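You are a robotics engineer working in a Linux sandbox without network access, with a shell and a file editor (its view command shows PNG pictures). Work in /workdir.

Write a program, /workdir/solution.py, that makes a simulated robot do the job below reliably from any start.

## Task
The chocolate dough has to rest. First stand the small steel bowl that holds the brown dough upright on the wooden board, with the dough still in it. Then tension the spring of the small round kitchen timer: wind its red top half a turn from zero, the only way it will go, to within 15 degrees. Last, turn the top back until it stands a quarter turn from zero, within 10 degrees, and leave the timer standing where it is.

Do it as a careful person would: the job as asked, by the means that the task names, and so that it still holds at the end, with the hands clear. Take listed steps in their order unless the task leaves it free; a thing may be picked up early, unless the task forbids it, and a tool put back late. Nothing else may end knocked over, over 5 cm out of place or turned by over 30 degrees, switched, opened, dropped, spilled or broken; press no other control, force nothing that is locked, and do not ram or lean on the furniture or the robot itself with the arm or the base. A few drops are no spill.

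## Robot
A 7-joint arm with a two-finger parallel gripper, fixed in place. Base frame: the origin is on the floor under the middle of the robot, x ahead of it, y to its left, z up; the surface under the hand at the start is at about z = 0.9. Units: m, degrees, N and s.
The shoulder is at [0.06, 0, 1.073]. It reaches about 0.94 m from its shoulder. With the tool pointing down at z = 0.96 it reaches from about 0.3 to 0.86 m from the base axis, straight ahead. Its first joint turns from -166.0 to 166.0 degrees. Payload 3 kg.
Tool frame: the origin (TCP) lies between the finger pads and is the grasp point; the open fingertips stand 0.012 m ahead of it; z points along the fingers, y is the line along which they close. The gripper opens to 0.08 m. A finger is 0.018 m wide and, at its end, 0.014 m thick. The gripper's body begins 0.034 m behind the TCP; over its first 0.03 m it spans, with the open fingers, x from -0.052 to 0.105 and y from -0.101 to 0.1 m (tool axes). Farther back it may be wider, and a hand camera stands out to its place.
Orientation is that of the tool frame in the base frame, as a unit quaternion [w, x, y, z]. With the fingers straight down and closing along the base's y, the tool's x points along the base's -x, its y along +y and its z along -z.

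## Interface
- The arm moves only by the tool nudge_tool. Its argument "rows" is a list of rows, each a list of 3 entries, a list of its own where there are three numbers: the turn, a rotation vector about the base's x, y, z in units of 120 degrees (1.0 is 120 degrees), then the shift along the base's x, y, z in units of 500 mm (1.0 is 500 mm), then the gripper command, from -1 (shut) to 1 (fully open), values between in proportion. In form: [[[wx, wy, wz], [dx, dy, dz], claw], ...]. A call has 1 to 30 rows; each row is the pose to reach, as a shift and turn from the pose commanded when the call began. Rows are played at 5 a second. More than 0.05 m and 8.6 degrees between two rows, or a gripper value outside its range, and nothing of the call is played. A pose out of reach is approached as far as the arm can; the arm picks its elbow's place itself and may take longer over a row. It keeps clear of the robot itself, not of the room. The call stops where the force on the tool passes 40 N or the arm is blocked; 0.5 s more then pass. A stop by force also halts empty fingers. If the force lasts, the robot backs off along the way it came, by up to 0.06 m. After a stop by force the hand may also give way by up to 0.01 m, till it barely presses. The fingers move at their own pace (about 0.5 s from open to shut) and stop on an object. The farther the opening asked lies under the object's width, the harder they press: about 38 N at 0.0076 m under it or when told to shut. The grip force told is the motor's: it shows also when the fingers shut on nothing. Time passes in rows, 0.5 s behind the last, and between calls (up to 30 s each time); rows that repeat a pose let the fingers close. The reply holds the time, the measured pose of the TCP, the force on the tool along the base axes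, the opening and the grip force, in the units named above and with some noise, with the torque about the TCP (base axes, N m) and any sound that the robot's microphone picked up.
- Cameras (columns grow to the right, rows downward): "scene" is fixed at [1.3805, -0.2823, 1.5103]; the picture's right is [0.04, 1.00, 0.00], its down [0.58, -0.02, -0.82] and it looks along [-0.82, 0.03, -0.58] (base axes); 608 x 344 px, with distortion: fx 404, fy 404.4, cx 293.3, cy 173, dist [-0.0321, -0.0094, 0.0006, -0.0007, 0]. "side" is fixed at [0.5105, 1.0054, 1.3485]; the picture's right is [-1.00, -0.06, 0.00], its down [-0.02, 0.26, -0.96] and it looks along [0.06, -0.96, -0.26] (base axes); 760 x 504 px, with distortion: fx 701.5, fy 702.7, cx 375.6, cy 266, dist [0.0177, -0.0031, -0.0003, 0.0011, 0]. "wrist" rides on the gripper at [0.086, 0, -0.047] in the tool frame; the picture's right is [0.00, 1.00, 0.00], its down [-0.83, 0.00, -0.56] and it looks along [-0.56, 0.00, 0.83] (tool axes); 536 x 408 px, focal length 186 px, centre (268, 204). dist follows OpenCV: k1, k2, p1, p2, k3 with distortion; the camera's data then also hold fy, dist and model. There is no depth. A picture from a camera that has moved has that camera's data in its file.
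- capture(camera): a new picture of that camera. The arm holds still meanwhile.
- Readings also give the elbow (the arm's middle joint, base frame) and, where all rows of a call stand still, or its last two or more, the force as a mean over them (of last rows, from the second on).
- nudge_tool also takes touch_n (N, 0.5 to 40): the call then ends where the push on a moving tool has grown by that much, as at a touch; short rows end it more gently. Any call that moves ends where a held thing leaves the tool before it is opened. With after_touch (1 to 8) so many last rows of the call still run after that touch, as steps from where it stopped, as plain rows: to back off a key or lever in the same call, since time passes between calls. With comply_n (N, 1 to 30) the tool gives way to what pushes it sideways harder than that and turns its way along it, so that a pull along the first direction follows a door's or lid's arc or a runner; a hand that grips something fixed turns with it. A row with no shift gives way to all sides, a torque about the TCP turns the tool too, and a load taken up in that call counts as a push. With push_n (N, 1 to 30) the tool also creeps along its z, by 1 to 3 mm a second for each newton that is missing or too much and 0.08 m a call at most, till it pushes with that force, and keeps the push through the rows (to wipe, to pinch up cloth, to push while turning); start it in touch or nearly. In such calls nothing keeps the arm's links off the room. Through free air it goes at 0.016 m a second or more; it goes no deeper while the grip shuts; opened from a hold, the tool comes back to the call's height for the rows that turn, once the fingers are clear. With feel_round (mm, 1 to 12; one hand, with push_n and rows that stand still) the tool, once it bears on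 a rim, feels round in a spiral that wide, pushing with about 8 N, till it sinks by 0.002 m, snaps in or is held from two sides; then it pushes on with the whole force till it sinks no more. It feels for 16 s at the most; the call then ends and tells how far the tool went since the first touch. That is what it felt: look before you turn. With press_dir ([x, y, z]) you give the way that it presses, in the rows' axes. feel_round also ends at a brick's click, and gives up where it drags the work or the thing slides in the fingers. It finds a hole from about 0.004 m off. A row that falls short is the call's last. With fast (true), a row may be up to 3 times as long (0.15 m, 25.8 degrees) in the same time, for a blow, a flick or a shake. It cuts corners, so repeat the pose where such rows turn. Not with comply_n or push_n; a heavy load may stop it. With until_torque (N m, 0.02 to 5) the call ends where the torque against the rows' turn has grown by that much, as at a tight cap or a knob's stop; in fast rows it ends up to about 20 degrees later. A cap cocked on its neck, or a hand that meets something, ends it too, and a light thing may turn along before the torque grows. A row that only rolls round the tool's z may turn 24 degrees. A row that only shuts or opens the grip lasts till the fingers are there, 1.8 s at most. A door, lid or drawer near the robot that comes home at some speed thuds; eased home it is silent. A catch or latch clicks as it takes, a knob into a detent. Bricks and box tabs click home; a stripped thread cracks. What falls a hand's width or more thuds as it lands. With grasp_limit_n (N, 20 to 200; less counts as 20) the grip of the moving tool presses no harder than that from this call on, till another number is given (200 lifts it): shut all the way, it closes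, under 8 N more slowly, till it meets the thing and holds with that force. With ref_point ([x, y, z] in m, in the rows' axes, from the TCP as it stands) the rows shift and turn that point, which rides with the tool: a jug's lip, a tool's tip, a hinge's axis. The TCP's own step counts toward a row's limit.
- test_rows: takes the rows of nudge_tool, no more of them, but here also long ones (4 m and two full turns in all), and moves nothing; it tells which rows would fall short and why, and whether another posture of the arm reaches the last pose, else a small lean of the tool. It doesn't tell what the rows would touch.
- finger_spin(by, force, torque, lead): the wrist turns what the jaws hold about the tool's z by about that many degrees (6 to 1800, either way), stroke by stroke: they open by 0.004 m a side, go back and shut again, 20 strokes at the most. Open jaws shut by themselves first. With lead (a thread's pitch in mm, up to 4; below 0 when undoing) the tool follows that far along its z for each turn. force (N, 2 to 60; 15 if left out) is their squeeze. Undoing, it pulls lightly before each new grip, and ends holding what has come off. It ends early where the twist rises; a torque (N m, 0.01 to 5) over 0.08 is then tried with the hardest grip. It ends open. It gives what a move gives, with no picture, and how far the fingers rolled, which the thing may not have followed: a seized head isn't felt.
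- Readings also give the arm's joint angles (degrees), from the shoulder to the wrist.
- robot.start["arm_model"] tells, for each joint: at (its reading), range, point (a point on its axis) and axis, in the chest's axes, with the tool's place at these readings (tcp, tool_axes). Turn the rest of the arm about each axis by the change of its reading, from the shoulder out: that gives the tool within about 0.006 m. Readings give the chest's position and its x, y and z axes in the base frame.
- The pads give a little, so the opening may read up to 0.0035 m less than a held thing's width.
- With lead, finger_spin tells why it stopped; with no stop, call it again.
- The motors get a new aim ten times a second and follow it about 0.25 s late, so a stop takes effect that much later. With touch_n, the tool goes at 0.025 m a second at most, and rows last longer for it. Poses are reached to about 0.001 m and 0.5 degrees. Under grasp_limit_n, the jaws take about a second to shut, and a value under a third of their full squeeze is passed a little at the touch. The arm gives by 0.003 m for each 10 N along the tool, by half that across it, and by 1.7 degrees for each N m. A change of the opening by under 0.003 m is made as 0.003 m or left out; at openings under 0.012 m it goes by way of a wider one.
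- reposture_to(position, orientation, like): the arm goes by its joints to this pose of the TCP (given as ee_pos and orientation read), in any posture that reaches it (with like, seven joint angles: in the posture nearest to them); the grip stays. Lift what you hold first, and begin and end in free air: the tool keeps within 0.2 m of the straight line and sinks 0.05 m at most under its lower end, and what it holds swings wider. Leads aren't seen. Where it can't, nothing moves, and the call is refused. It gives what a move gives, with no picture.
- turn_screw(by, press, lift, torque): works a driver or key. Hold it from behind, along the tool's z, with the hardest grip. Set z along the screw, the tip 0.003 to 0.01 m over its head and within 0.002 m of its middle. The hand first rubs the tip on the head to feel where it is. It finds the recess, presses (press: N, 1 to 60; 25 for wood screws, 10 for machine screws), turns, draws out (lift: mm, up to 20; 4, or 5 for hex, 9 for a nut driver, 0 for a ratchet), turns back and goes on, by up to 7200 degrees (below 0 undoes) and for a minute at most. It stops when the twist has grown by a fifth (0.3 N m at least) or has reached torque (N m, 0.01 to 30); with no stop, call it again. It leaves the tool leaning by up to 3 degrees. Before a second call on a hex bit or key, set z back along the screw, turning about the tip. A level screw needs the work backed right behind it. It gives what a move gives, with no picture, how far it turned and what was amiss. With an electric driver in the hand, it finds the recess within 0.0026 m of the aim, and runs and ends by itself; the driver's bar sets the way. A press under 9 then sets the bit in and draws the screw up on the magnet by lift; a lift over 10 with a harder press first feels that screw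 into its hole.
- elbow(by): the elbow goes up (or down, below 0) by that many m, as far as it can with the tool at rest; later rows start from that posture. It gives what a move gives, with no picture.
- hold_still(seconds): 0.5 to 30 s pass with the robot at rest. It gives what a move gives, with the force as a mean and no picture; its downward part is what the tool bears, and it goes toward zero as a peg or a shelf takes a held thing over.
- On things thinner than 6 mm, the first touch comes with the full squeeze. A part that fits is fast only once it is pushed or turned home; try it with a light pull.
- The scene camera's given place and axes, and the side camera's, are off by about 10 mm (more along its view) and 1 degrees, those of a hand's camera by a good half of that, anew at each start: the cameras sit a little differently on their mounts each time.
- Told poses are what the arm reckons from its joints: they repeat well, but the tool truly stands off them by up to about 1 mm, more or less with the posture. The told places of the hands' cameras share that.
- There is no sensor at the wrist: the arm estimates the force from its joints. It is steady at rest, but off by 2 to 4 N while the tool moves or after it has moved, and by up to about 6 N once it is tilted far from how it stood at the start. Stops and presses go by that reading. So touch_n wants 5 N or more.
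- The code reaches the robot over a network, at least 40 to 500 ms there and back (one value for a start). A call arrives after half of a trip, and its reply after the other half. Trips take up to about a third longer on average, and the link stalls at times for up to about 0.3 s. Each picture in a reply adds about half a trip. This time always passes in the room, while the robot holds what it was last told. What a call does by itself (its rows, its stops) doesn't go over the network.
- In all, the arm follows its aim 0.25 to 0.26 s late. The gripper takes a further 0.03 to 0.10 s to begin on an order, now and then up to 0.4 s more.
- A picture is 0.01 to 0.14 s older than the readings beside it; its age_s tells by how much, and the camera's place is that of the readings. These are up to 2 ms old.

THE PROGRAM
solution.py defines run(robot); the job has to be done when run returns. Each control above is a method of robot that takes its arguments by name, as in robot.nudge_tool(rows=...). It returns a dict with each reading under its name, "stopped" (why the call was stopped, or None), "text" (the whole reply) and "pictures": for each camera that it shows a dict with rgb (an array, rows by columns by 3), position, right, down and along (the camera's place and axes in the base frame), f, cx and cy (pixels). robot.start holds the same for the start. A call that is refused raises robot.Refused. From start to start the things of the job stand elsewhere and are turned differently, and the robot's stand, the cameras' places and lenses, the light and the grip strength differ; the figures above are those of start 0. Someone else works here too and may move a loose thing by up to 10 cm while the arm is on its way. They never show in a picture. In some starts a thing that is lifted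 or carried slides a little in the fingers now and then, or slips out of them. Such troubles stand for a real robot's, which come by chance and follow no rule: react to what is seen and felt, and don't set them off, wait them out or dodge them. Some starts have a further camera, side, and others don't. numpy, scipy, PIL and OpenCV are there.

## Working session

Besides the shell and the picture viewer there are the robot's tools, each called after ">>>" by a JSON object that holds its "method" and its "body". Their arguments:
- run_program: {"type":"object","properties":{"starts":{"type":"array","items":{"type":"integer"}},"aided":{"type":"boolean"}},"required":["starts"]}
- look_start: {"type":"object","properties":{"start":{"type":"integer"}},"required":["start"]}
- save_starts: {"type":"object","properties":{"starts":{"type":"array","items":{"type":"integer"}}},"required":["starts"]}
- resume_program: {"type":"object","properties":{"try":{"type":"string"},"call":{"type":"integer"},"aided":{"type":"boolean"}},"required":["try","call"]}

Start 0 reads:
t: 0.0
ee_pos: [0.4495, -0.1831, 1.1487]
orientation: [0.0, 0.0, 1.0, 0.0]
contact_force: [0.0, 0.0, 0.0]
moment: [0.0, 0.0, 0.0]
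opening: 0.0799
finger_force: 0.0
joint angles: [-22.0, -23.1, -2.7, 131.1, -1.1, 72.0, -24.2]
elbow: [0.014, 0.0138, 1.396]
chest position: [0.0002, -0.0001, 1.0729]
chest axes: [[1.0, -0.0002, 0.0], [0.0002, 1.0, 0.0], [0.0, 0.0, 1.0]]
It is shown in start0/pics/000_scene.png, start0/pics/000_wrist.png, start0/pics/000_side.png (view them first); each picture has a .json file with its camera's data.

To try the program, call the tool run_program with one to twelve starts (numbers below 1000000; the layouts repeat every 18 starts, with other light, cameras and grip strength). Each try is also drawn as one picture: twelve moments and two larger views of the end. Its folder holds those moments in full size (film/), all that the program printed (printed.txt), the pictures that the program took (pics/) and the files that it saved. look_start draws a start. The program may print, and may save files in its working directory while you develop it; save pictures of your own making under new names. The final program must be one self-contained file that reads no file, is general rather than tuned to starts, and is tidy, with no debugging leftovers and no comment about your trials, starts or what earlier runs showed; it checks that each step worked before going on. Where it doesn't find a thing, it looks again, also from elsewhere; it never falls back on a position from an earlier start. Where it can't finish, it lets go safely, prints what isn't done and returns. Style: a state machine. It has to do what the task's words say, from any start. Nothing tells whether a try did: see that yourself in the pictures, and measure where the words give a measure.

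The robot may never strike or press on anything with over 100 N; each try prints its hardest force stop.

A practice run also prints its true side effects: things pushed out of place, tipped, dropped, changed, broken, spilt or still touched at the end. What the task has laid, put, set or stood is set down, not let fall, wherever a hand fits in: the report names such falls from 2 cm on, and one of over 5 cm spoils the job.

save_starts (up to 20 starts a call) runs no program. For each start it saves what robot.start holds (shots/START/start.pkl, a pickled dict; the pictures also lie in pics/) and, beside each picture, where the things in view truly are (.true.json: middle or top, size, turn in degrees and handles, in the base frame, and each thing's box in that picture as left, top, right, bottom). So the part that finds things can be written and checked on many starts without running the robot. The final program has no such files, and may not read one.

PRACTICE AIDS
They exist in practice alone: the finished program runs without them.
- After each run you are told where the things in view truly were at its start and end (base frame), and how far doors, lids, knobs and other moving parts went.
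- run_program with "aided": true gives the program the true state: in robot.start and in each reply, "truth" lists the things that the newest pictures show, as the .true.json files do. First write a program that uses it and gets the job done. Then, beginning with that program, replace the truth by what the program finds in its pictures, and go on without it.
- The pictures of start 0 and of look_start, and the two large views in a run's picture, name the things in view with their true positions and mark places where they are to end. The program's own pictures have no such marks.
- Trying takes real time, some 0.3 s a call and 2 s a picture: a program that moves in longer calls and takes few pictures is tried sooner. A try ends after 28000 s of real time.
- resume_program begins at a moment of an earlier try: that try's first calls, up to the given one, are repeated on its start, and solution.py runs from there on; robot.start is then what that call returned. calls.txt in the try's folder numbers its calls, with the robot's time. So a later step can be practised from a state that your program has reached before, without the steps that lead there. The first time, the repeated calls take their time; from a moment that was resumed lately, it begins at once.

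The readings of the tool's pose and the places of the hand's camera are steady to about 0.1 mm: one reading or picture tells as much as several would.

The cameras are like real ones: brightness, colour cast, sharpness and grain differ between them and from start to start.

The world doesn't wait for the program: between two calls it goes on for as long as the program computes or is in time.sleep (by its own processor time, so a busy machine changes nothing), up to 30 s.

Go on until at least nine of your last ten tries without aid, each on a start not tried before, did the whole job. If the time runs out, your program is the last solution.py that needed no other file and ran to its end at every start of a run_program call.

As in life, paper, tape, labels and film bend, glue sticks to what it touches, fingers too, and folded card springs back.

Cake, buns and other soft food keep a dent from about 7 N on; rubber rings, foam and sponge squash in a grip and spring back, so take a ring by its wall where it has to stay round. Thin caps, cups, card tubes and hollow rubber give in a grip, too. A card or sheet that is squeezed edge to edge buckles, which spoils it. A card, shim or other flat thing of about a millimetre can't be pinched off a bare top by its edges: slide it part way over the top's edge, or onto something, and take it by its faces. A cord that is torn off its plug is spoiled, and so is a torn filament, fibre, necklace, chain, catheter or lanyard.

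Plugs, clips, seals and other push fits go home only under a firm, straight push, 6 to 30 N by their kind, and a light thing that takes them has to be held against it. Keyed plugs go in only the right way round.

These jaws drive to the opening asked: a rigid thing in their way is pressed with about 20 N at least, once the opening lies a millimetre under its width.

```bash
cd /workdir; ls -laR . | head -50; cat start0/pics/*.json; nproc; python3 -V
```

```text
.:
total 16
drwxr-xr-x  4 agent agent 4096 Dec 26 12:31 .
drwxr-xr-x 22 root  root  4096 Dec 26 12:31 ..
drwxr-xr-x  2 agent agent 4096 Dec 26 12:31 pics
drwxr-xr-x  3 agent agent 4096 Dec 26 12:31 start0

./pics:
total 8
drwxr-xr-x 2 agent agent 4096 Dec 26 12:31 .
drwxr-xr-x 4 agent agent 4096 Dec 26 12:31 ..

./start0:
total 12
drwxr-xr-x 3 agent agent 4096 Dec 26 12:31 .
drwxr-xr-x 4 agent agent 4096 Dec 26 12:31 ..
drwxr-xr-x 2 agent agent 4096 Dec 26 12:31 pics

./start0/pics:
total 1088
drwxr-xr-x 2 agent agent   4096 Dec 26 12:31 .
drwxr-xr-x 3 agent agent   4096 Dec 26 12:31 ..
-rw-r--r-- 1 agent agent    277 Jan  1  1970 000_scene.json
-rw-r--r-- 1 agent agent 302030 Jan  1  1970 000_scene.png
-rw-r--r-- 1 agent agent    277 Jan  1  1970 000_side.json
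-rw-r--r-- 1 agent agent 443698 Jan  1  1970 000_side.png
-rw-r--r-- 1 agent agent    197 Jan  1  1970 000_wrist.json
-rw-r--r-- 1 agent agent 340937 Jan  1  1970 000_wrist.png
{"position": [1.3805, -0.2823, 1.5103], "right": [0.0405, 0.9992, 0.0], "down": [0.5762, -0.0234, -0.817], "along": [-0.8163, 0.0331, -0.5767], "f": 404.0, "cx": 293.3, "cy": 173.0, "fy": 404.4, "dist": [-0.0321, -0.0094, 0.0006, -0.0007, 0], "model": "radial", "age_s": 0.116}{"position": [0.5105, 1.0054, 1.3485], "right": [-0.9982, -0.0608, 0.0], "down": [-0.0159, 0.2619, -0.965], "along": [0.0586, -0.9632, -0.2624], "f": 701.5, "cx": 375.6, "cy": 266.0, "fy": 702.7, "dist": [0.0177, -0.0031, -0.0003, 0.0011, 0], "model": "radial", "age_s": 0.106}{"position": [0.3639, -0.1827, 1.1968], "right": [0.0009, 1.0, -0.0001], "down": [0.8273, -0.0006, 0.5617], "along": [0.5617, -0.0006, -0.8273], "f": 185.6, "cx": 268.0, "cy": 204.0, "age_s": 0.12}2
Python 3.13.15
```

View /workdir/start0/pics/000_scene.png

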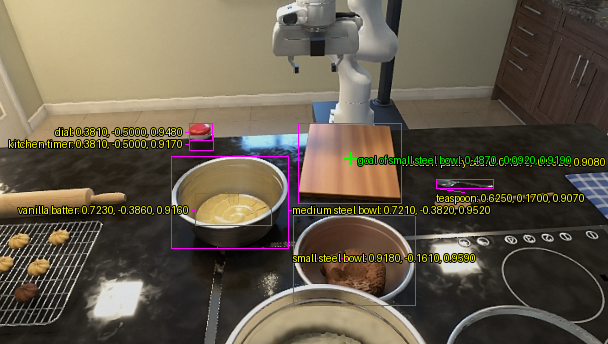

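View /workdir/start0/pics/000_wrist.png

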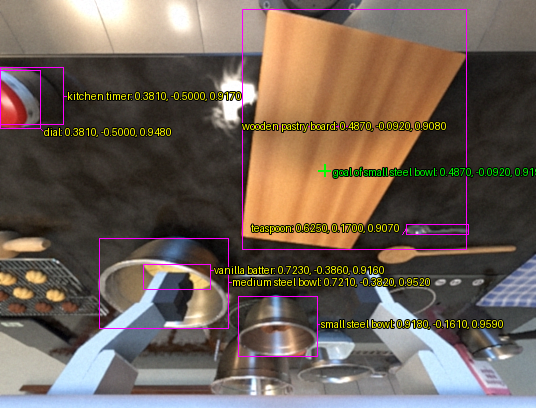

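View /workdir/start0/pics/000_side.png

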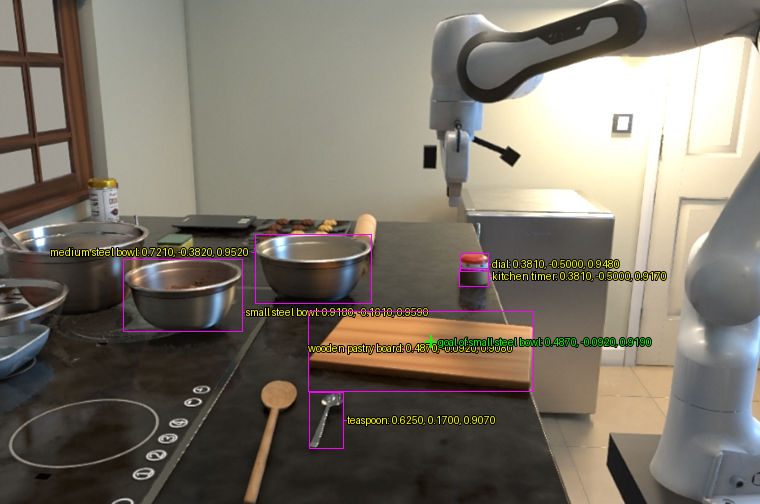

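>>> {"method": "save_starts", "body": {"starts": [0,1,2,3,4,5,6,7,8,9,10,11,12,13,14,15,16,17]}}

```text
shots/0: start.pkl, pics/000_scene.true.json, pics/000_wrist.true.json, pics/000_side.true.json
shots/1: start.pkl, pics/000_scene.true.json, pics/000_wrist.true.json, pics/000_side.true.json
shots/2: start.pkl, pics/000_scene.true.json, pics/000_wrist.true.json, pics/000_side.true.json
shots/3: start.pkl, pics/000_scene.true.json, pics/000_wrist.true.json, pics/000_side.true.json
shots/4: start.pkl, pics/000_scene.true.json, pics/000_wrist.true.json, pics/000_side.true.json
shots/5: start.pkl, pics/000_scene.true.json, pics/000_wrist.true.json, pics/000_side.true.json
shots/6: start.pkl, pics/000_scene.true.json, pics/000_wrist.true.json, pics/000_side.true.json
shots/7: start.pkl, pics/000_scene.true.json, pics/000_wrist.true.json, pics/000_side.true.json
shots/8: start.pkl, pics/000_scene.true.json, pics/000_wrist.true.json, pics/000_side.true.json
shots/9: start.pkl, pics/000_scene.true.json, pics/000_wrist.true.json, pics/000_side.true.json
shots/10: start.pkl, pics/000_scene.true.json, pics/000_wrist.true.json, pics/000_side.true.json
shots/11: start.pkl, pics/000_scene.true.json, pics/000_wrist.true.json, pics/000_side.true.json
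shots/12: start.pkl, pics/000_scene.true.json, pics/000_wrist.true.json, pics/000_side.true.json
shots/13: start.pkl, pics/000_scene.true.json, pics/000_wrist.true.json, pics/000_side.true.json
shots/14: start.pkl, pics/000_scene.true.json, pics/000_wrist.true.json, pics/000_side.true.json
shots/15: start.pkl, pics/000_scene.true.json, pics/000_wrist.true.json, pics/000_side.true.json
shots/16: start.pkl, pics/000_scene.true.json, pics/000_wrist.true.json, pics/000_side.true.json
shots/17: start.pkl, pics/000_scene.true.json, pics/000_wrist.true.json, pics/000_side.true.json
```

```bash
cd /workdir; ls shots/0 shots/0/pics; cat shots/0/pics/000_scene.true.json; echo; python3 -c "
import pickle
d=pickle.load(open('shots/0/start.pkl','rb'))
for k,v in d.items():
    if k=='pictures':
        for c,p in v.items(): print(c,{a:(b.shape if a=='rgb' else b) for a,b in p.items()})
    else: print(k,v)
"; python3 -c "import cv2,scipy,numpy;print(cv2.__version__,scipy.__version__,numpy.__version__)"; pip list 2>/dev/null
```

```text
shots/0:
pics
start.pkl

shots/0/pics:
000_scene.json
000_scene.png
000_scene.true.json
000_side.json
000_side.png
000_side.true.json
000_wrist.json
000_wrist.png
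000_wrist.true.json
{"time_s": 0.0, "things": [{"name": "small steel bowl", "centre": [0.918, -0.161, 0.959], "size": [0.201, 0.201, 0.089], "yaw": -90.0, "tilt": 0, "foot_top_z": [0.914, 1.003], "box": [293, 215, 415, 305]}, {"name": "wooden pastry board", "centre": [0.487, -0.092, 0.908], "size": [0.24, 0.34, 0.016], "yaw": 80.0, "tilt": 0, "foot_top_z": [0.9, 0.916], "box": [298, 123, 401, 203]}, {"name": "dial", "centre": [0.381, -0.5, 0.948], "moves": "turns", "axis": [0.0, 0.0, -1.0], "pivot": [0.381, -0.5, 0.939], "now": 0.0, "shut_open": [0.0, 355.0], "box": [189, 123, 212, 140]}, {"name": "medium steel bowl", "centre": [0.721, -0.382, 0.952], "size": [0.238, 0.238, 0.103], "yaw": -90.0, "tilt": 0, "foot_top_z": [0.9, 1.004], "box": [171, 156, 288, 248]}, {"name": "kitchen timer", "centre": [0.381, -0.5, 0.917], "size": [0.062, 0.062, 0.034], "yaw": -91.0, "tilt": 0, "foot_top_z": [0.9, 0.934], "box": [189, 135, 213, 150]}, {"name": "vanilla batter", "centre": [0.723, -0.386, 0.916], "corners": [[0.801, -0.375, 0.918], [0.713, -0.303, 0.917], [0.642, -0.374, 0.917], [0.722, -0.467, 0.923]], "top_z": 0.93, "box": [195, 193, 271, 225]}, {"name": "teaspoon", "centre": [0.625, 0.17, 0.907], "size": [0.14, 0.029, 0.014], "yaw": -96.0, "tilt": 0, "foot_top_z": [0.9, 0.914], "handles": [[0.627, 0.189, 0.907]], "box": [436, 179, 493, 188]}]}
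stopped None
text t: 0.0
ee_pos: [0.4495, -0.1831, 1.1487]
orientation: [0.0, 0.0, 1.0, 0.0]
contact_force: [0.0, 0.0, 0.0]
moment: [0.0, 0.0, 0.0]
opening: 0.0799
finger_force: 0.0
joint angles: [-22.0, -23.1, -2.7, 131.1, -1.1, 72.0, -24.2]
elbow: [0.014, 0.0138, 1.396]
chest position: [0.0002, -0.0001, 1.0729]
chest axes: [[1.0, -0.0002, 0.0], [0.0002, 1.0, 0.0], [0.0, 0.0, 1.0]]
t 0.0
ee_pos [0.4495, -0.1831, 1.1487]
orientation [0.0, 0.0, 1.0, 0.0]
contact_force [0.0, 0.0, 0.0]
moment [0.0, 0.0, 0.0]
opening 0.0799
finger_force 0.0
joint angles [-22.0, -23.1, -2.7, 131.1, -1.1, 72.0, -24.2]
elbow [0.014, 0.0138, 1.396]
chest position [0.0002, -0.0001, 1.0729]
chest axes [[1.0, -0.0002, 0.0], [0.0002, 1.0, 0.0], [0.0, 0.0, 1.0]]
scene {'position': array([ 1.3805, -0.2823,  1.5103]), 'right': array([0.0405, 0.9992, 0.    ]), 'down': array([ 0.5762, -0.0234, -0.817 ]), 'along': array([-0.8163,  0.0331, -0.5767]), 'f': 404.0, 'cx': 293.3, 'cy': 173.0, 'fy': 404.4, 'dist': array([-0.0321, -0.0094,  0.0006, -0.0007,  0.    ]), 'model': 'radial', 'age_s': 0.116, 'rgb': (344, 608, 3)}
wrist {'position': array([ 0.3639, -0.1827,  1.1968]), 'right': array([ 9.e-04,  1.e+00, -1.e-04]), 'down': array([ 8.273e-01, -6.000e-04,  5.617e-01]), 'along': array([ 5.617e-01, -6.000e-04, -8.273e-01]), 'f': 185.6, 'cx': 268.0, 'cy': 204.0, 'age_s': 0.12, 'rgb': (408, 536, 3)}
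side {'position': array([0.5105, 1.0054, 1.3485]), 'right': array([-0.9982, -0.0608,  0.    ]), 'down': array([-0.0159,  0.2619, -0.965 ]), 'along': array([ 0.0586, -0.9632, -0.2624]), 'f': 701.5, 'cx': 375.6, 'cy': 266.0, 'fy': 702.7, 'dist': array([ 0.0177, -0.0031, -0.0003,  0.0011,  0.    ]), 'model': 'radial', 'age_s': 0.106, 'rgb': (504, 760, 3)}
arm_model {'at': [-22.0, -23.14, -2.75, 131.12, -1.14, 72.05, -24.17], 'range': [[-164.0, 164.0], [-99.0, 99.0], [-164.0, 164.0], [6.0, 174.0], [-164.0, 164.0], [-33.0, 179.0], [-209.0, 119.0]], 'point': [[0.06, 0.0, 0.0], [0.06, 0.0, 0.0], [-0.0552, 0.0465, 0.2906], [0.0136, 0.0145, 0.323], [0.3694, -0.147, 0.2828], [0.3694, -0.147, 0.2828], [0.4496, -0.183, 0.1757]], 'axis': [[0.0, 0.0, 1.0], [0.3747, 0.9272, 0.0], [-0.3644, 0.1473, 0.9195], [0.4151, 0.9096, 0.0188], [0.8676, -0.3895, -0.309], [0.4096, 0.9123, 0.0], [-0.0007, 0.0003, -1.0]], 'slides': [False, False, False, False, False, False, False], 'tcp': [0.4495, -0.183, 0.0757], 'tool_axes': [[-1.0, 0.0001, 0.0007], [0.0001, 1.0, 0.0003], [-0.0007, 0.0003, -1.0]]}
4.12.0 1.16.1 2.3.5
```

```bash
cd /workdir; python3 -c "
import pickle,json,numpy as np
from PIL import Image
for s in range(18):
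    d=pickle.load(open(f'shots/{s}/start.pkl','rb'))
    print(s,d['ee_pos'],d['orientation'],{c:(p['position'],p['f'],p['rgb'].shape) for c,p in d['pictures'].items()})
for cam,(w,h) in dict(scene=(608,344),wrist=(536,408),side=(760,504)).items():
  for part in range(2):
    im=Image.new('RGB',(w*3,h*3))
    for i in range(9):
        s=part*9+i
        d=pickle.load(open(f'shots/{s}/start.pkl','rb'))
        if cam in d['pictures']: im.paste(Image.fromarray(d['pictures'][cam]['rgb']),(i%3*w,i//3*h))
    im.save(f'/tmp/m_{cam}{part}.png')
"
```

```text
0 [0.4495, -0.1831, 1.1487] [0.0, 0.0, 1.0, 0.0] {'scene': (array([ 1.3805, -0.2823,  1.5103]), 404.0, (344, 608, 3)), 'wrist': (array([ 0.3639, -0.1827,  1.1968]), 185.6, (408, 536, 3)), 'side': (array([0.5105, 1.0054, 1.3485]), 701.5, (504, 760, 3))}
1 [0.0031, 0.4781, 1.134] [-0.001, 0.0, 1.0, 0.0] {'scene': (array([ 0.7786, -0.2088,  1.7181]), 467.7, (344, 608, 3)), 'wrist': (array([-0.0829,  0.478 ,  1.1823]), 185.6, (408, 536, 3)), 'side': (array([0.9118, 0.3538, 1.3021]), 650.1, (504, 760, 3))}
2 [0.4601, -0.0823, 1.1173] [0.0, 0.002, 1.0, 0.001] {'scene': (array([0.7101, 0.6931, 1.532 ]), 467.7, (344, 608, 3)), 'wrist': (array([ 0.3741, -0.082 ,  1.1653]), 185.6, (408, 536, 3)), 'side': (array([ 0.2213, -0.6996,  1.3727]), 650.8, (504, 760, 3))}
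3 [0.2288, 0.4279, 1.1866] [0.0, -0.001, 1.0, 0.0] {'scene': (array([1.0707, 0.364 , 1.725 ]), 335.1, (344, 608, 3)), 'wrist': (array([0.1428, 0.4282, 1.2348]), 185.6, (408, 536, 3)), 'side': (array([ 0.5929, -0.5335,  1.2705]), 669.5, (504, 760, 3))}
4 [0.1165, 0.4034, 1.2] [0.0, 0.0, 1.0, 0.0] {'scene': (array([0.4216, 1.2631, 1.4684]), 433.9, (344, 608, 3)), 'wrist': (array([0.0302, 0.4031, 1.2485]), 185.6, (408, 536, 3)), 'side': (array([-0.5725,  0.4091,  1.3756]), 701.5, (504, 760, 3))}
5 [0.4335, 0.3476, 1.1694] [-0.001, 0.0, 1.0, 0.0] {'scene': (array([0.4781, 1.0408, 1.555 ]), 467.7, (344, 608, 3)), 'wrist': (array([0.3465, 0.3473, 1.217 ]), 185.6, (408, 536, 3)), 'side': (array([ 0.3764, -0.5196,  1.265 ]), 701.5, (504, 760, 3))}
6 [0.2915, 0.4427, 1.1951] [0.0, 0.0, 1.0, 0.0] {'scene': (array([1.1045, 0.1043, 1.6327]), 423.4, (344, 608, 3)), 'wrist': (array([0.2054, 0.4426, 1.2433]), 185.6, (408, 536, 3)), 'side': (array([ 0.4913, -0.5076,  1.3402]), 658.4, (504, 760, 3))}
7 [0.2954, 0.3143, 1.1698] [-0.001, -0.001, 1.0, -0.001] {'scene': (array([-0.4389,  0.6324,  1.5438]), 404.4, (344, 608, 3)), 'wrist': (array([0.2096, 0.314 , 1.218 ]), 185.6, (408, 536, 3)), 'side': (array([1.2165, 0.0828, 1.3151]), 583.1, (504, 760, 3))}
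8 [0.3001, 0.4251, 1.1294] [-0.001, 0.001, 1.0, -0.001] {'scene': (array([-0.1313,  1.1   ,  1.7486]), 409.8, (344, 608, 3)), 'wrist': (array([0.2147, 0.4249, 1.1777]), 185.6, (408, 536, 3)), 'side': (array([ 0.8643, -0.4888,  1.3514]), 701.5, (504, 760, 3))}
9 [0.1411, 0.3808, 1.1564] [-0.001, 0.0, 1.0, 0.0] {'scene': (array([ 0.5786, -0.247 ,  1.7079]), 467.7, (344, 608, 3)), 'wrist': (array([0.0554, 0.3805, 1.2045]), 185.6, (408, 536, 3)), 'side': (array([ 0.8279, -0.746 ,  1.4587]), 701.5, (504, 760, 3))}
10 [-0.2512, 0.5002, 1.1384] [0.0, 0.0, 1.0, 0.0] {'scene': (array([0.526 , 0.4524, 1.7241]), 467.7, (344, 608, 3)), 'wrist': (array([-0.3378,  0.5001,  1.1867]), 185.6, (408, 536, 3)), 'side': (array([0.6571, 0.1011, 1.2678]), 701.5, (504, 760, 3))}
11 [0.2748, 0.3377, 1.1932] [0.0, 0.0, 1.0, 0.001] {'scene': (array([0.7342, 1.1863, 1.9589]), 467.7, (344, 608, 3)), 'wrist': (array([0.1894, 0.338 , 1.2412]), 185.6, (408, 536, 3)), 'side': (array([ 0.752 , -0.4737,  1.3435]), 676.2, (504, 760, 3))}
12 [0.2065, 0.3779, 1.1216] [-0.001, 0.002, 1.0, 0.0] {'scene': (array([-0.4132,  0.5667,  1.7545]), 417.0, (344, 608, 3)), 'wrist': (array([0.1212, 0.3776, 1.1697]), 185.6, (408, 536, 3)), 'side': (array([0.9978, 0.1219, 1.2302]), 701.5, (504, 760, 3))}
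13 [0.3254, -0.26, 1.1337] [0.0, 0.0, 1.0, 0.001] {'scene': (array([1.0481, 0.4112, 1.5451]), 467.7, (344, 608, 3)), 'wrist': (array([ 0.2397, -0.2596,  1.1822]), 185.6, (408, 536, 3)), 'side': (array([ 0.9406, -1.036 ,  1.4124]), 596.0, (504, 760, 3))}
14 [0.251, 0.5006, 1.1897] [0.0, 0.0, 1.0, 0.0] {'scene': (array([-0.5079,  0.7337,  1.6136]), 467.7, (344, 608, 3)), 'wrist': (array([0.1656, 0.5003, 1.2378]), 185.6, (408, 536, 3)), 'side': (array([0.8024, 0.0564, 1.3752]), 701.5, (504, 760, 3))}
15 [0.3511, 0.2677, 1.1602] [0.0, 0.0, 1.0, 0.0] {'scene': (array([-0.1887,  1.2365,  1.5232]), 467.7, (344, 608, 3)), 'wrist': (array([0.2651, 0.2677, 1.2082]), 185.6, (408, 536, 3)), 'side': (array([0.902 , 0.6563, 1.394 ]), 598.3, (504, 760, 3))}
16 [0.3738, 0.3016, 1.1472] [0.0, 0.001, 1.0, 0.001] {'scene': (array([-0.8161,  0.7778,  1.8162]), 467.7, (344, 608, 3)), 'wrist': (array([0.2876, 0.3021, 1.1954]), 185.6, (408, 536, 3)), 'side': (array([-0.6781,  0.2897,  1.3106]), 701.5, (504, 760, 3))}
17 [-0.2175, 0.3482, 1.1566] [0.0, 0.0, 1.0, 0.0] {'scene': (array([0.4828, 0.7716, 1.7563]), 359.2, (344, 608, 3)), 'wrist': (array([-0.3031,  0.3483,  1.2049]), 185.6, (408, 536, 3)), 'side': (array([ 0.5118, -0.0709,  1.4041]), 701.5, (504, 760, 3))}
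```

View /tmp/m_scene0.png

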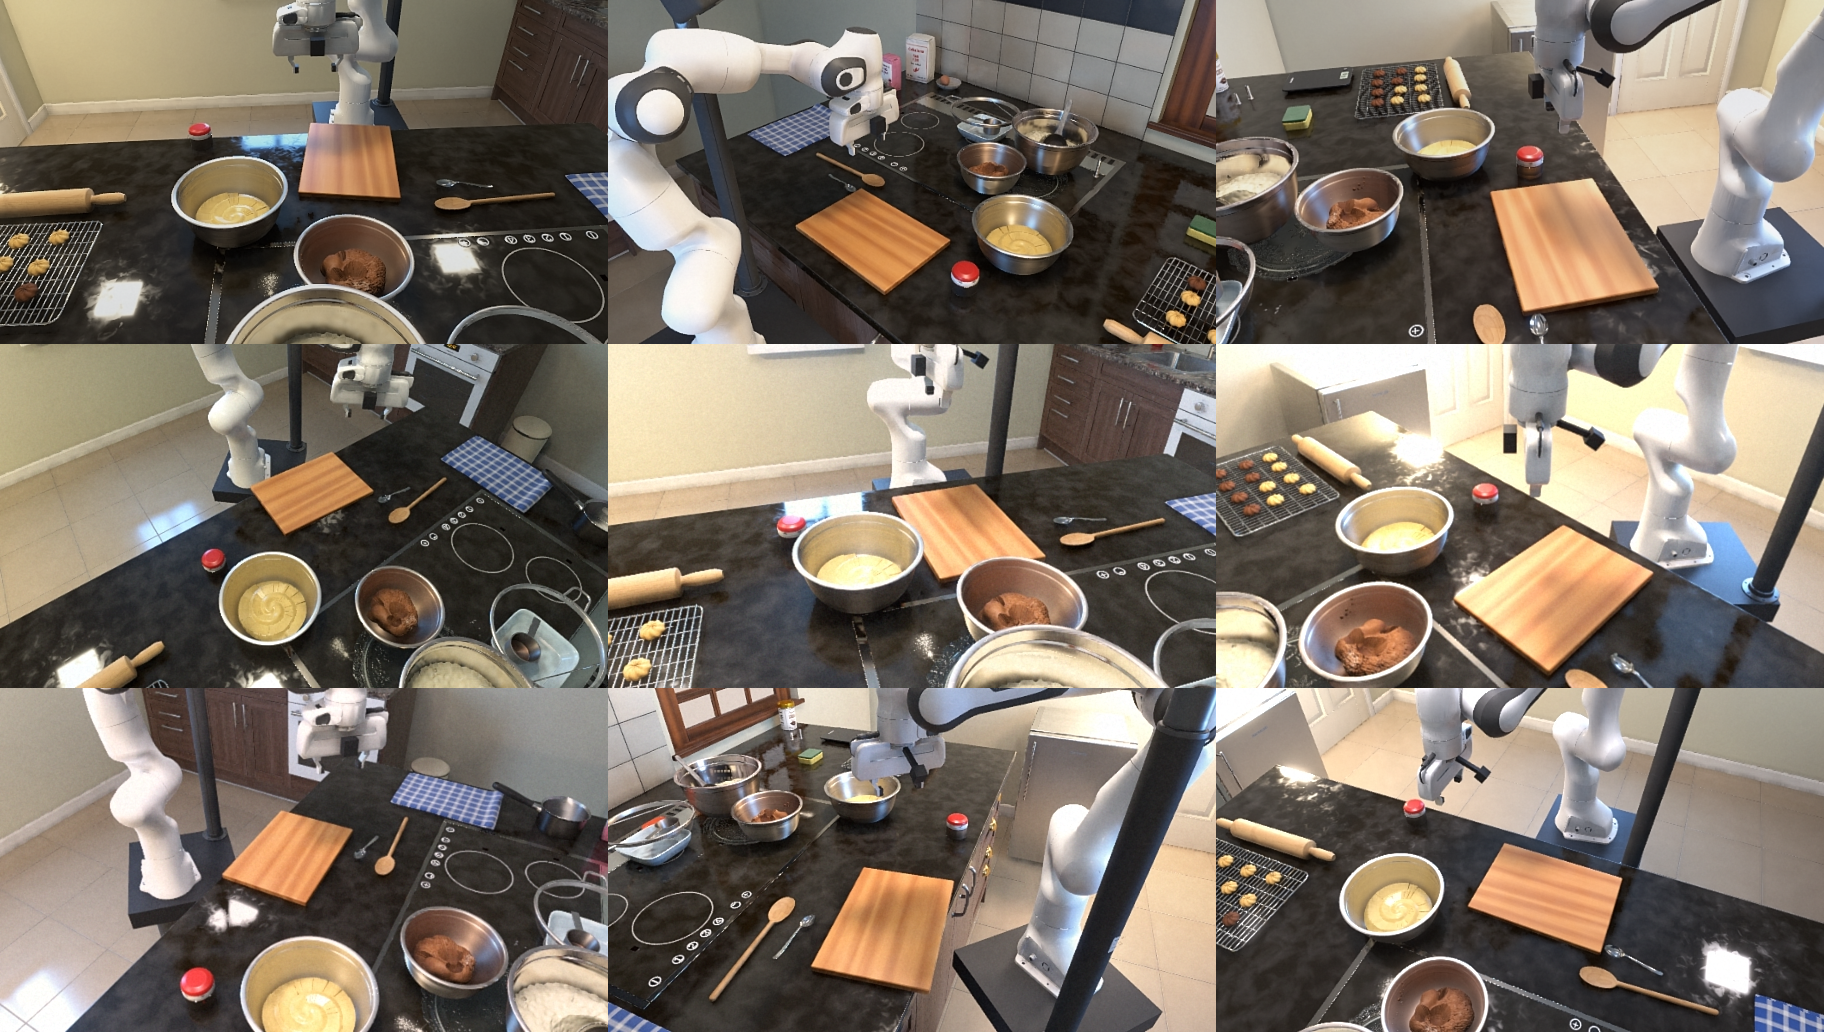

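View /tmp/m_scene1.png

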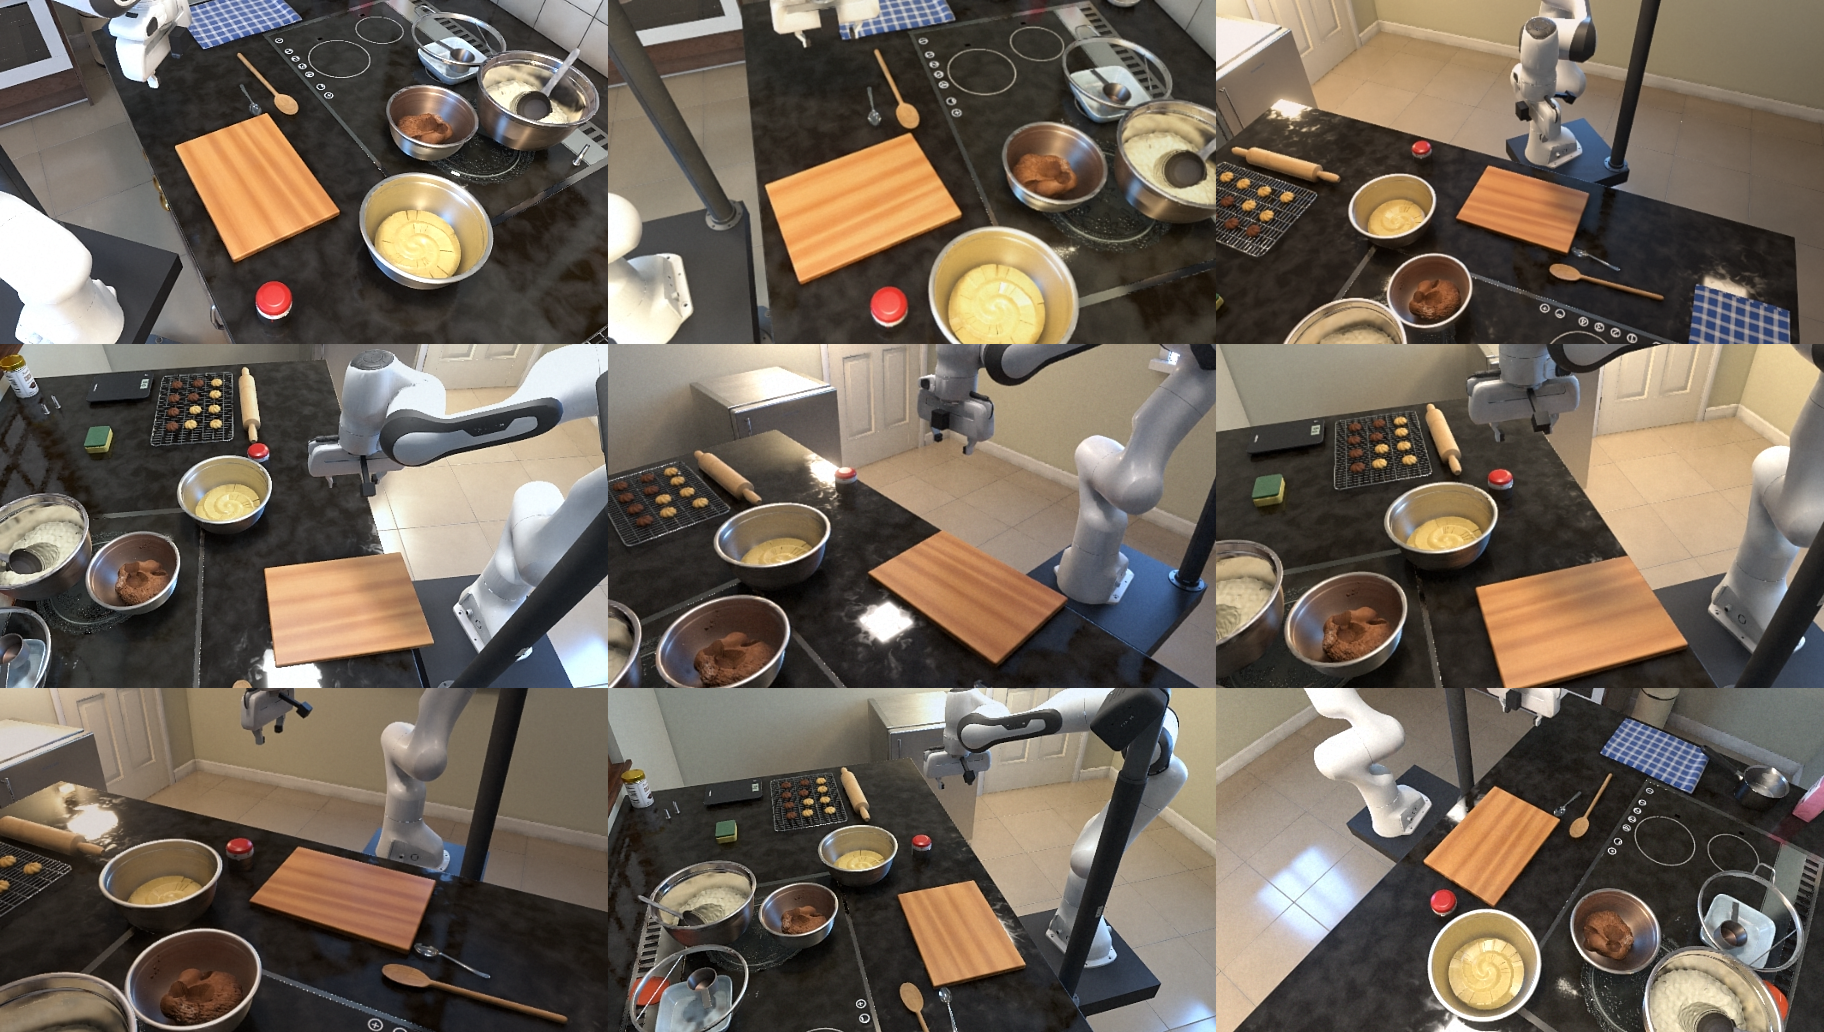

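View /tmp/m_wrist0.png

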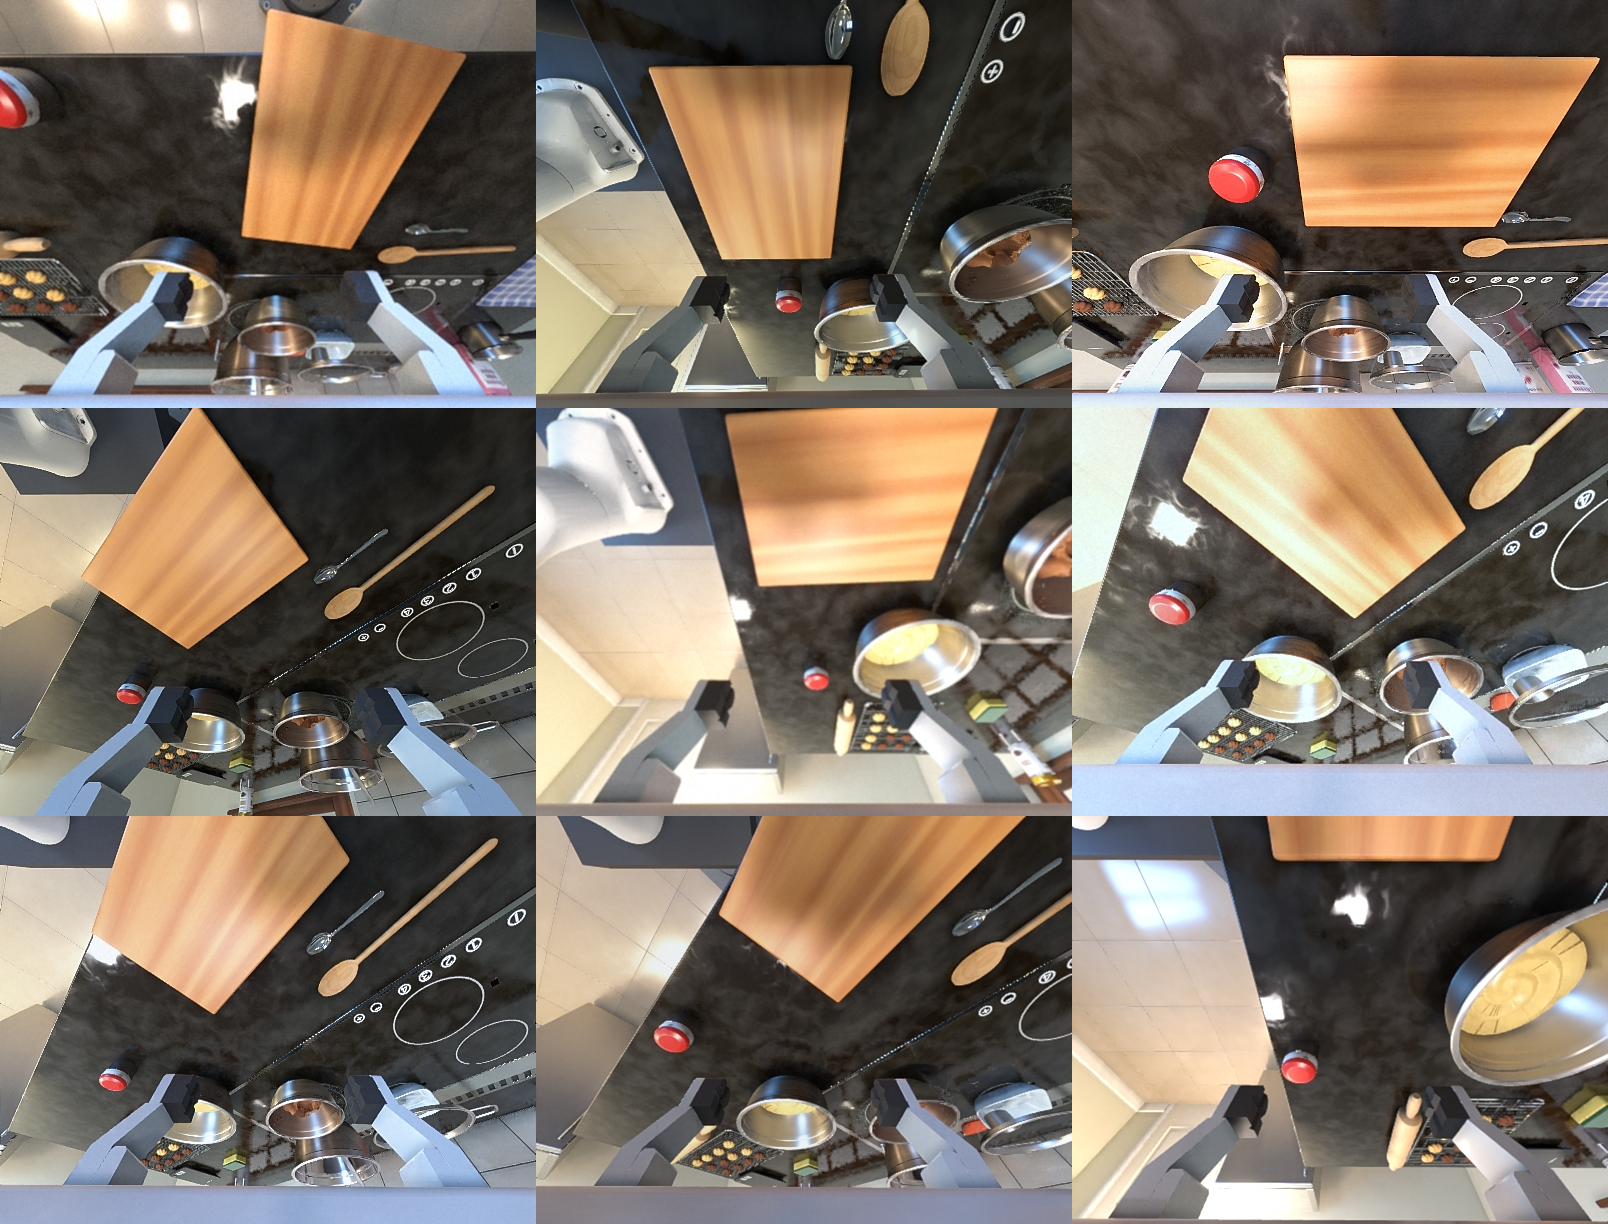

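```bash
cd /workdir; cat > tr.py <<'E'
import json,glob,pickle,numpy as np
def truth(s):
    T={}
    for f in glob.glob(f'/workdir/shots/{s}/pics/*.true.json'):
        for t in json.load(open(f))['things']: T.setdefault(t['name'],t)
    return T
def start(s): return pickle.load(open(f'/workdir/shots/{s}/start.pkl','rb'))
E
python3 -c "
from tr import *
for s in range(18):
    T=truth(s); d=start(s)
    print(s,'J',d['joint angles'])
    for n in ['small steel bowl','wooden pastry board','kitchen timer','medium steel bowl']:
        t=T.get(n)
        if t: print('   ',n[:8],t['centre'],t['size'] if s<3 else '',t['yaw'],t['foot_top_z'],'r=%.2f'%np.hypot(t['centre'][0]-.06,t['centre'][1]))
    print('    ',[k for k in T if k not in ['small steel bowl','wooden pastry board','kitchen timer','medium steel bowl']], T['dial']['now'])
"
```

```text
0 J [-22.0, -23.1, -2.7, 131.1, -1.1, 72.0, -24.2]
    small st [0.918, -0.161, 0.959] [0.201, 0.201, 0.089] -90.0 [0.914, 1.003] r=0.87
    wooden p [0.487, -0.092, 0.908] [0.24, 0.34, 0.016] 80.0 [0.9, 0.916] r=0.44
    kitchen  [0.381, -0.5, 0.917] [0.062, 0.062, 0.034] -91.0 [0.9, 0.934] r=0.59
    medium s [0.721, -0.382, 0.952] [0.238, 0.238, 0.103] -90.0 [0.9, 1.004] r=0.76
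     ['dial', 'vanilla batter', 'teaspoon'] 0.0
1 J [49.2, -19.2, 42.7, 124.0, 13.8, 70.9, 85.7]
    small st [0.161, 0.818, 0.959] [0.201, 0.201, 0.089] 0.0 [0.914, 1.003] r=0.82
    wooden p [0.068, 0.42, 0.908] [0.24, 0.34, 0.016] 90.0 [0.9, 0.916] r=0.42
    kitchen  [0.353, 0.443, 0.917] [0.062, 0.062, 0.034] 135.0 [0.9, 0.934] r=0.53
    medium s [0.382, 0.621, 0.952] [0.238, 0.238, 0.103] 0.0 [0.9, 1.004] r=0.70
     ['dial', 'teaspoon', 'wooden spoon', 'hob plus key', 'hob minus key', 'right ring key', 'middle ring key', 'chocolate dough', 'front left ring key'] 0.0
2 J [-10.1, -26.4, -1.4, 138.5, -0.6, 67.8, -10.9]
    small st [0.868, -0.061, 0.959] [0.201, 0.201, 0.089] -90.0 [0.914, 1.003] r=0.81
    wooden p [0.47, 0.032, 0.908] [0.24, 0.34, 0.016] 0.0 [0.9, 0.916] r=0.41
    kitchen  [0.481, -0.212, 0.917] [0.062, 0.062, 0.034] 110.0 [0.9, 0.934] r=0.47
    medium s [0.671, -0.282, 0.952] [0.238, 0.238, 0.103] -90.0 [0.9, 1.004] r=0.67
     ['dial', 'vanilla batter', 'teaspoon', 'chocolate dough'] 0.0
3 J [73.0, -18.3, -3.9, 121.1, -1.3, 77.1, 69.5]
    small st [0.692, 0.536, 0.959]  -45.0 [0.914, 1.003] r=0.83
    wooden p [0.268, 0.286, 0.908]  40.0 [0.9, 0.916] r=0.35
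     ['dial', 'teaspoon', 'wooden spoon', 'hob plus key', 'hob minus key', 'right ring key', 'middle ring key'] 0.0
4 J [74.9, -27.8, 5.7, 127.4, 2.7, 80.2, 79.5]
    small st [0.111, 0.818, 0.959]  0.0 [0.914, 1.003] r=0.82
    wooden p [0.069, 0.476, 0.908]  2.0 [0.9, 0.916] r=0.48
    kitchen  [0.45, 0.433, 0.917]  -91.0 [0.9, 0.934] r=0.58
    medium s [0.332, 0.621, 0.952]  0.0 [0.9, 1.004] r=0.68
     ['dial', 'vanilla batter', 'teaspoon'] 0.0
5 J [42.6, -9.3, 0.3, 114.6, 0.1, 74.8, 42.9]
    small st [0.692, 0.536, 0.959]  -45.0 [0.914, 1.003] r=0.83
    wooden p [0.376, 0.342, 0.908]  -43.0 [0.9, 0.916] r=0.47
    kitchen  [0.534, 0.054, 0.917]  146.0 [0.9, 0.934] r=0.48
    medium s [0.71, 0.24, 0.952]  -45.0 [0.9, 1.004] r=0.69
     ['dial', 'teaspoon', 'chocolate dough', 'vanilla batter', 'hob plus key', 'wooden spoon', 'hob minus key'] 0.0
6 J [60.4, -11.3, 1.8, 113.0, 0.4, 78.3, 62.1]
    small st [0.692, 0.536, 0.959]  -45.0 [0.914, 1.003] r=0.83
    wooden p [0.218, 0.349, 0.908]  48.0 [0.9, 0.916] r=0.38
     ['dial', 'teaspoon', 'wooden spoon', 'hob plus key', 'hob minus key', 'right ring key', 'middle ring key', 'front left ring key'] 0.0
7 J [54.4, -30.2, -1.1, 133.9, -0.5, 76.4, 53.6]
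    small st [0.657, 0.571, 0.959]  -45.0 [0.914, 1.003] r=0.83
    wooden p [0.172, 0.389, 0.908]  52.0 [0.9, 0.916] r=0.40
    kitchen  [0.44, 0.064, 0.917]  -161.0 [0.9, 0.934] r=0.39
    medium s [0.674, 0.275, 0.952]  -45.0 [0.9, 1.004] r=0.67
     ['dial', 'teaspoon', 'wooden spoon'] 0.0
8 J [60.4, -12.4, 0.1, 123.7, 0.1, 68.8, 60.6]
    small st [0.111, 0.868, 0.959]  0.0 [0.914, 1.003] r=0.87
    wooden p [0.018, 0.47, 0.908]  90.0 [0.9, 0.916] r=0.47
    kitchen  [0.479, 0.349, 0.917]  123.0 [0.9, 0.934] r=0.55
    medium s [0.332, 0.671, 0.952]  0.0 [0.9, 1.004] r=0.72
     ['dial', 'vanilla batter'] 0.0
9 J [75.0, -30.8, 2.4, 136.3, 1.4, 74.5, 76.8]
    small st [0.657, 0.571, 0.959]  -45.0 [0.914, 1.003] r=0.83
    wooden p [0.309, 0.355, 0.908]  45.0 [0.9, 0.916] r=0.43
     ['dial', 'teaspoon', 'wooden spoon'] 0.0
10 J [12.0, -51.9, 80.4, 98.4, 51.0, 92.2, 89.4]
    small st [0.061, 0.868, 0.959]  0.0 [0.914, 1.003] r=0.87
    wooden p [-0.008, 0.493, 0.908]  10.0 [0.9, 0.916] r=0.50
     ['dial', 'teaspoon', 'wooden spoon', 'hob minus key', 'right ring key', 'hob plus key', 'middle ring key', 'front left ring key', 'back left ring key', 'hob power key', 'top left drawer unit drawer'] 0.0
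11 J [55.0, -28.9, 2.0, 129.5, 1.0, 79.4, 56.6]
    small st [0.657, 0.571, 0.959]  -45.0 [0.914, 1.003] r=0.83
    wooden p [0.309, 0.355, 0.908]  45.0 [0.9, 0.916] r=0.43
     ['dial', 'teaspoon', 'wooden spoon'] 0.0
12 J [68.3, -27.1, 0.4, 138.5, 0.3, 68.6, 68.7]
    small st [0.111, 0.868, 0.959]  0.0 [0.914, 1.003] r=0.87
    wooden p [0.024, 0.414, 0.908]  -178.0 [0.9, 0.916] r=0.42
    kitchen  [0.517, 0.581, 0.917]  -6.0 [0.9, 0.934] r=0.74
    medium s [0.332, 0.671, 0.952]  0.0 [0.9, 1.004] r=0.72
     ['dial', 'vanilla batter'] 0.0
13 J [-31.8, -34.4, -10.6, 141.8, -6.2, 72.3, -38.6]
    small st [0.918, -0.161, 0.959]  -90.0 [0.914, 1.003] r=0.87
    wooden p [0.459, -0.075, 0.908]  -177.0 [0.9, 0.916] r=0.41
    kitchen  [0.4, -0.592, 0.917]  -161.0 [0.9, 0.934] r=0.68
     ['dial'] 0.0
14 J [68.5, -5.0, 0.6, 106.8, 0.0, 78.1, 69.1]
    small st [0.061, 0.868, 0.959]  0.0 [0.914, 1.003] r=0.87
    wooden p [0.019, 0.466, 0.908]  0.0 [0.9, 0.916] r=0.47
    kitchen  [0.451, 0.499, 0.917]  -160.0 [0.9, 0.934] r=0.63
    medium s [0.282, 0.671, 0.952]  0.0 [0.9, 1.004] r=0.71
     ['dial', 'vanilla batter'] 0.0
15 J [39.8, -29.7, 2.3, 134.9, 1.2, 74.8, 41.4]
    small st [0.161, 0.868, 0.959]  0.0 [0.914, 1.003] r=0.87
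    wooden p [0.068, 0.47, 0.908]  90.0 [0.9, 0.916] r=0.47
    kitchen  [0.334, 0.463, 0.917]  132.0 [0.9, 0.934] r=0.54
     ['dial'] 0.0
16 J [43.0, -22.2, 0.8, 130.6, 0.4, 71.6, 43.7]
    small st [0.111, 0.818, 0.959]  0.0 [0.914, 1.003] r=0.82
    wooden p [0.018, 0.42, 0.908]  90.0 [0.9, 0.916] r=0.42
    kitchen  [0.374, 0.408, 0.917]  135.0 [0.9, 0.934] r=0.51
    medium s [0.332, 0.621, 0.952]  0.0 [0.9, 1.004] r=0.68
     ['dial', 'vanilla batter'] 0.0
17 J [73.7, -31.3, 45.3, 126.8, 22.3, 77.3, 109.5]
    small st [0.111, 0.818, 0.959]  0.0 [0.914, 1.003] r=0.82
    wooden p [0.018, 0.42, 0.908]  90.0 [0.9, 0.916] r=0.42
     ['dial', 'teaspoon', 'wooden spoon', 'right ring key', 'hob minus key'] 0.0
```

```bash
cd /workdir; mkdir -p dev; cat > dev/lib.py <<'E'
import numpy as np, cv2, pickle
from scipy.spatial.transform import Rotation as Rot

def unit(v):
    v=np.asarray(v,float); return v/np.linalg.norm(v)
def down(yaw):
    """tool down, its x (camera side) at heading yaw (deg)"""
    c,s=np.cos(np.radians(yaw)),np.sin(np.radians(yaw))
    return Rot.from_matrix(np.array([[c,s,0],[s,-c,0],[0,0,-1]]).T)
class Arm:
    def __init__(s,robot):
        s.robot=robot; s.claw=1.0; s.n=0; s.truth={}; s.note(robot.start)
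    def note(s,r):
        s.r=r; s.p=np.array(r['ee_pos']); w,x,y,z=r['orientation']; s.R=Rot.from_quat([x,y,z,w])
        for t in r.get('truth',[]) or []:
            s.truth[t['name']]=t
        return r
    def show(s,tag=''):
        r=s.r
        print(tag,'t',r['t'],'p',r['ee_pos'],'F',r['contact_force'],'M',r['moment'],'op',r['opening'],'ff',r['finger_force'],'J',r['joint angles'],'stop',r['stopped'],[l for l in r['text'].split('\n') if not l.startswith(('t:','ee_pos','orient','contact_f','moment','opening','finger_f','joint a','elbow','chest'))])
    def rows(s,rows,**k):
        return s.note(s.robot.nudge_tool(rows=[[list(map(float,np.degrees(w)/120)),list(map(float,np.array(d)/.5)),float(c)] for w,d,c in rows],**k))
    def go(s,p=None,R=None,claw=None,step=.04,turn=7.5,**k):
        p=s.p.copy() if p is None else np.array(p,float); R=s.R if R is None else R
        if claw is not None: s.claw=claw
        for _ in range(6):
            d=p-s.p; w=(R*s.R.inv()).as_rotvec()
            n=max(1,int(np.ceil(max(np.linalg.norm(d)/step,np.degrees(np.linalg.norm(w))/turn))))
            m=min(n,30)
            r=s.rows([(w*i/n,d*i/n,s.claw) for i in range(1,m+1)],**k)
            if m==n or r['stopped']: break
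        return r
    def grip(s,c,n=4,**k):
        s.claw=c
        return s.rows([(np.zeros(3),np.zeros(3),c)]*n,**k)
    def cap(s,cam='wrist',tag=''):
        r=s.note(s.robot.capture(camera=cam)); s.n+=1
        pickle.dump(r,open(f'cap_{s.n:02d}_{cam}_{tag}.pkl','wb'))
        return r['pictures'][cam]
E
cat > dev/e1.py <<'E'
def run(robot):
    a=Arm(robot)
    print(robot.start['truth'])
    T=a.truth
    t=np.array(T['dial']['centre']); b=np.array(T['small steel bowl']['centre'])
    h=np.degrees(np.arctan2(t[1],t[0]-.06))
    a.go([t[0],t[1],1.15],down(h+180)); a.show('over'); print(a.r['text'], a.r['pictures'].keys())
    a.cap()
    a.go([t[0],t[1],1.03]); a.show(); a.cap()
    a.go([t[0],t[1],.985]); a.show(); a.cap()
    a.go([t[0],t[1],.95]); a.show(); a.cap()
    a.go([t[0],t[1],1.2])
    h=np.degrees(np.arctan2(b[1],b[0]-.06)); u=unit([b[0]-.06,b[1],0])
    a.go([*(b-.1*u)[:2],1.2],down(h+180)); a.show(); a.cap()
    a.go([*(b-.1*u)[:2],1.08]); a.show(); a.cap()
    a.go([*(b-.1*u)[:2],1.08],down(h+90)); a.show(); a.cap()
    a.go([*(b-.1*u)[:2],1.03]); a.show(); a.cap()
    a.go([*(b-.1*u)[:2],1.2]); a.show(); a.cap()
    a.cap('side'); a.cap('scene')
E
cat dev/lib.py dev/e1.py > solution.py
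```

```text
(no output)
```

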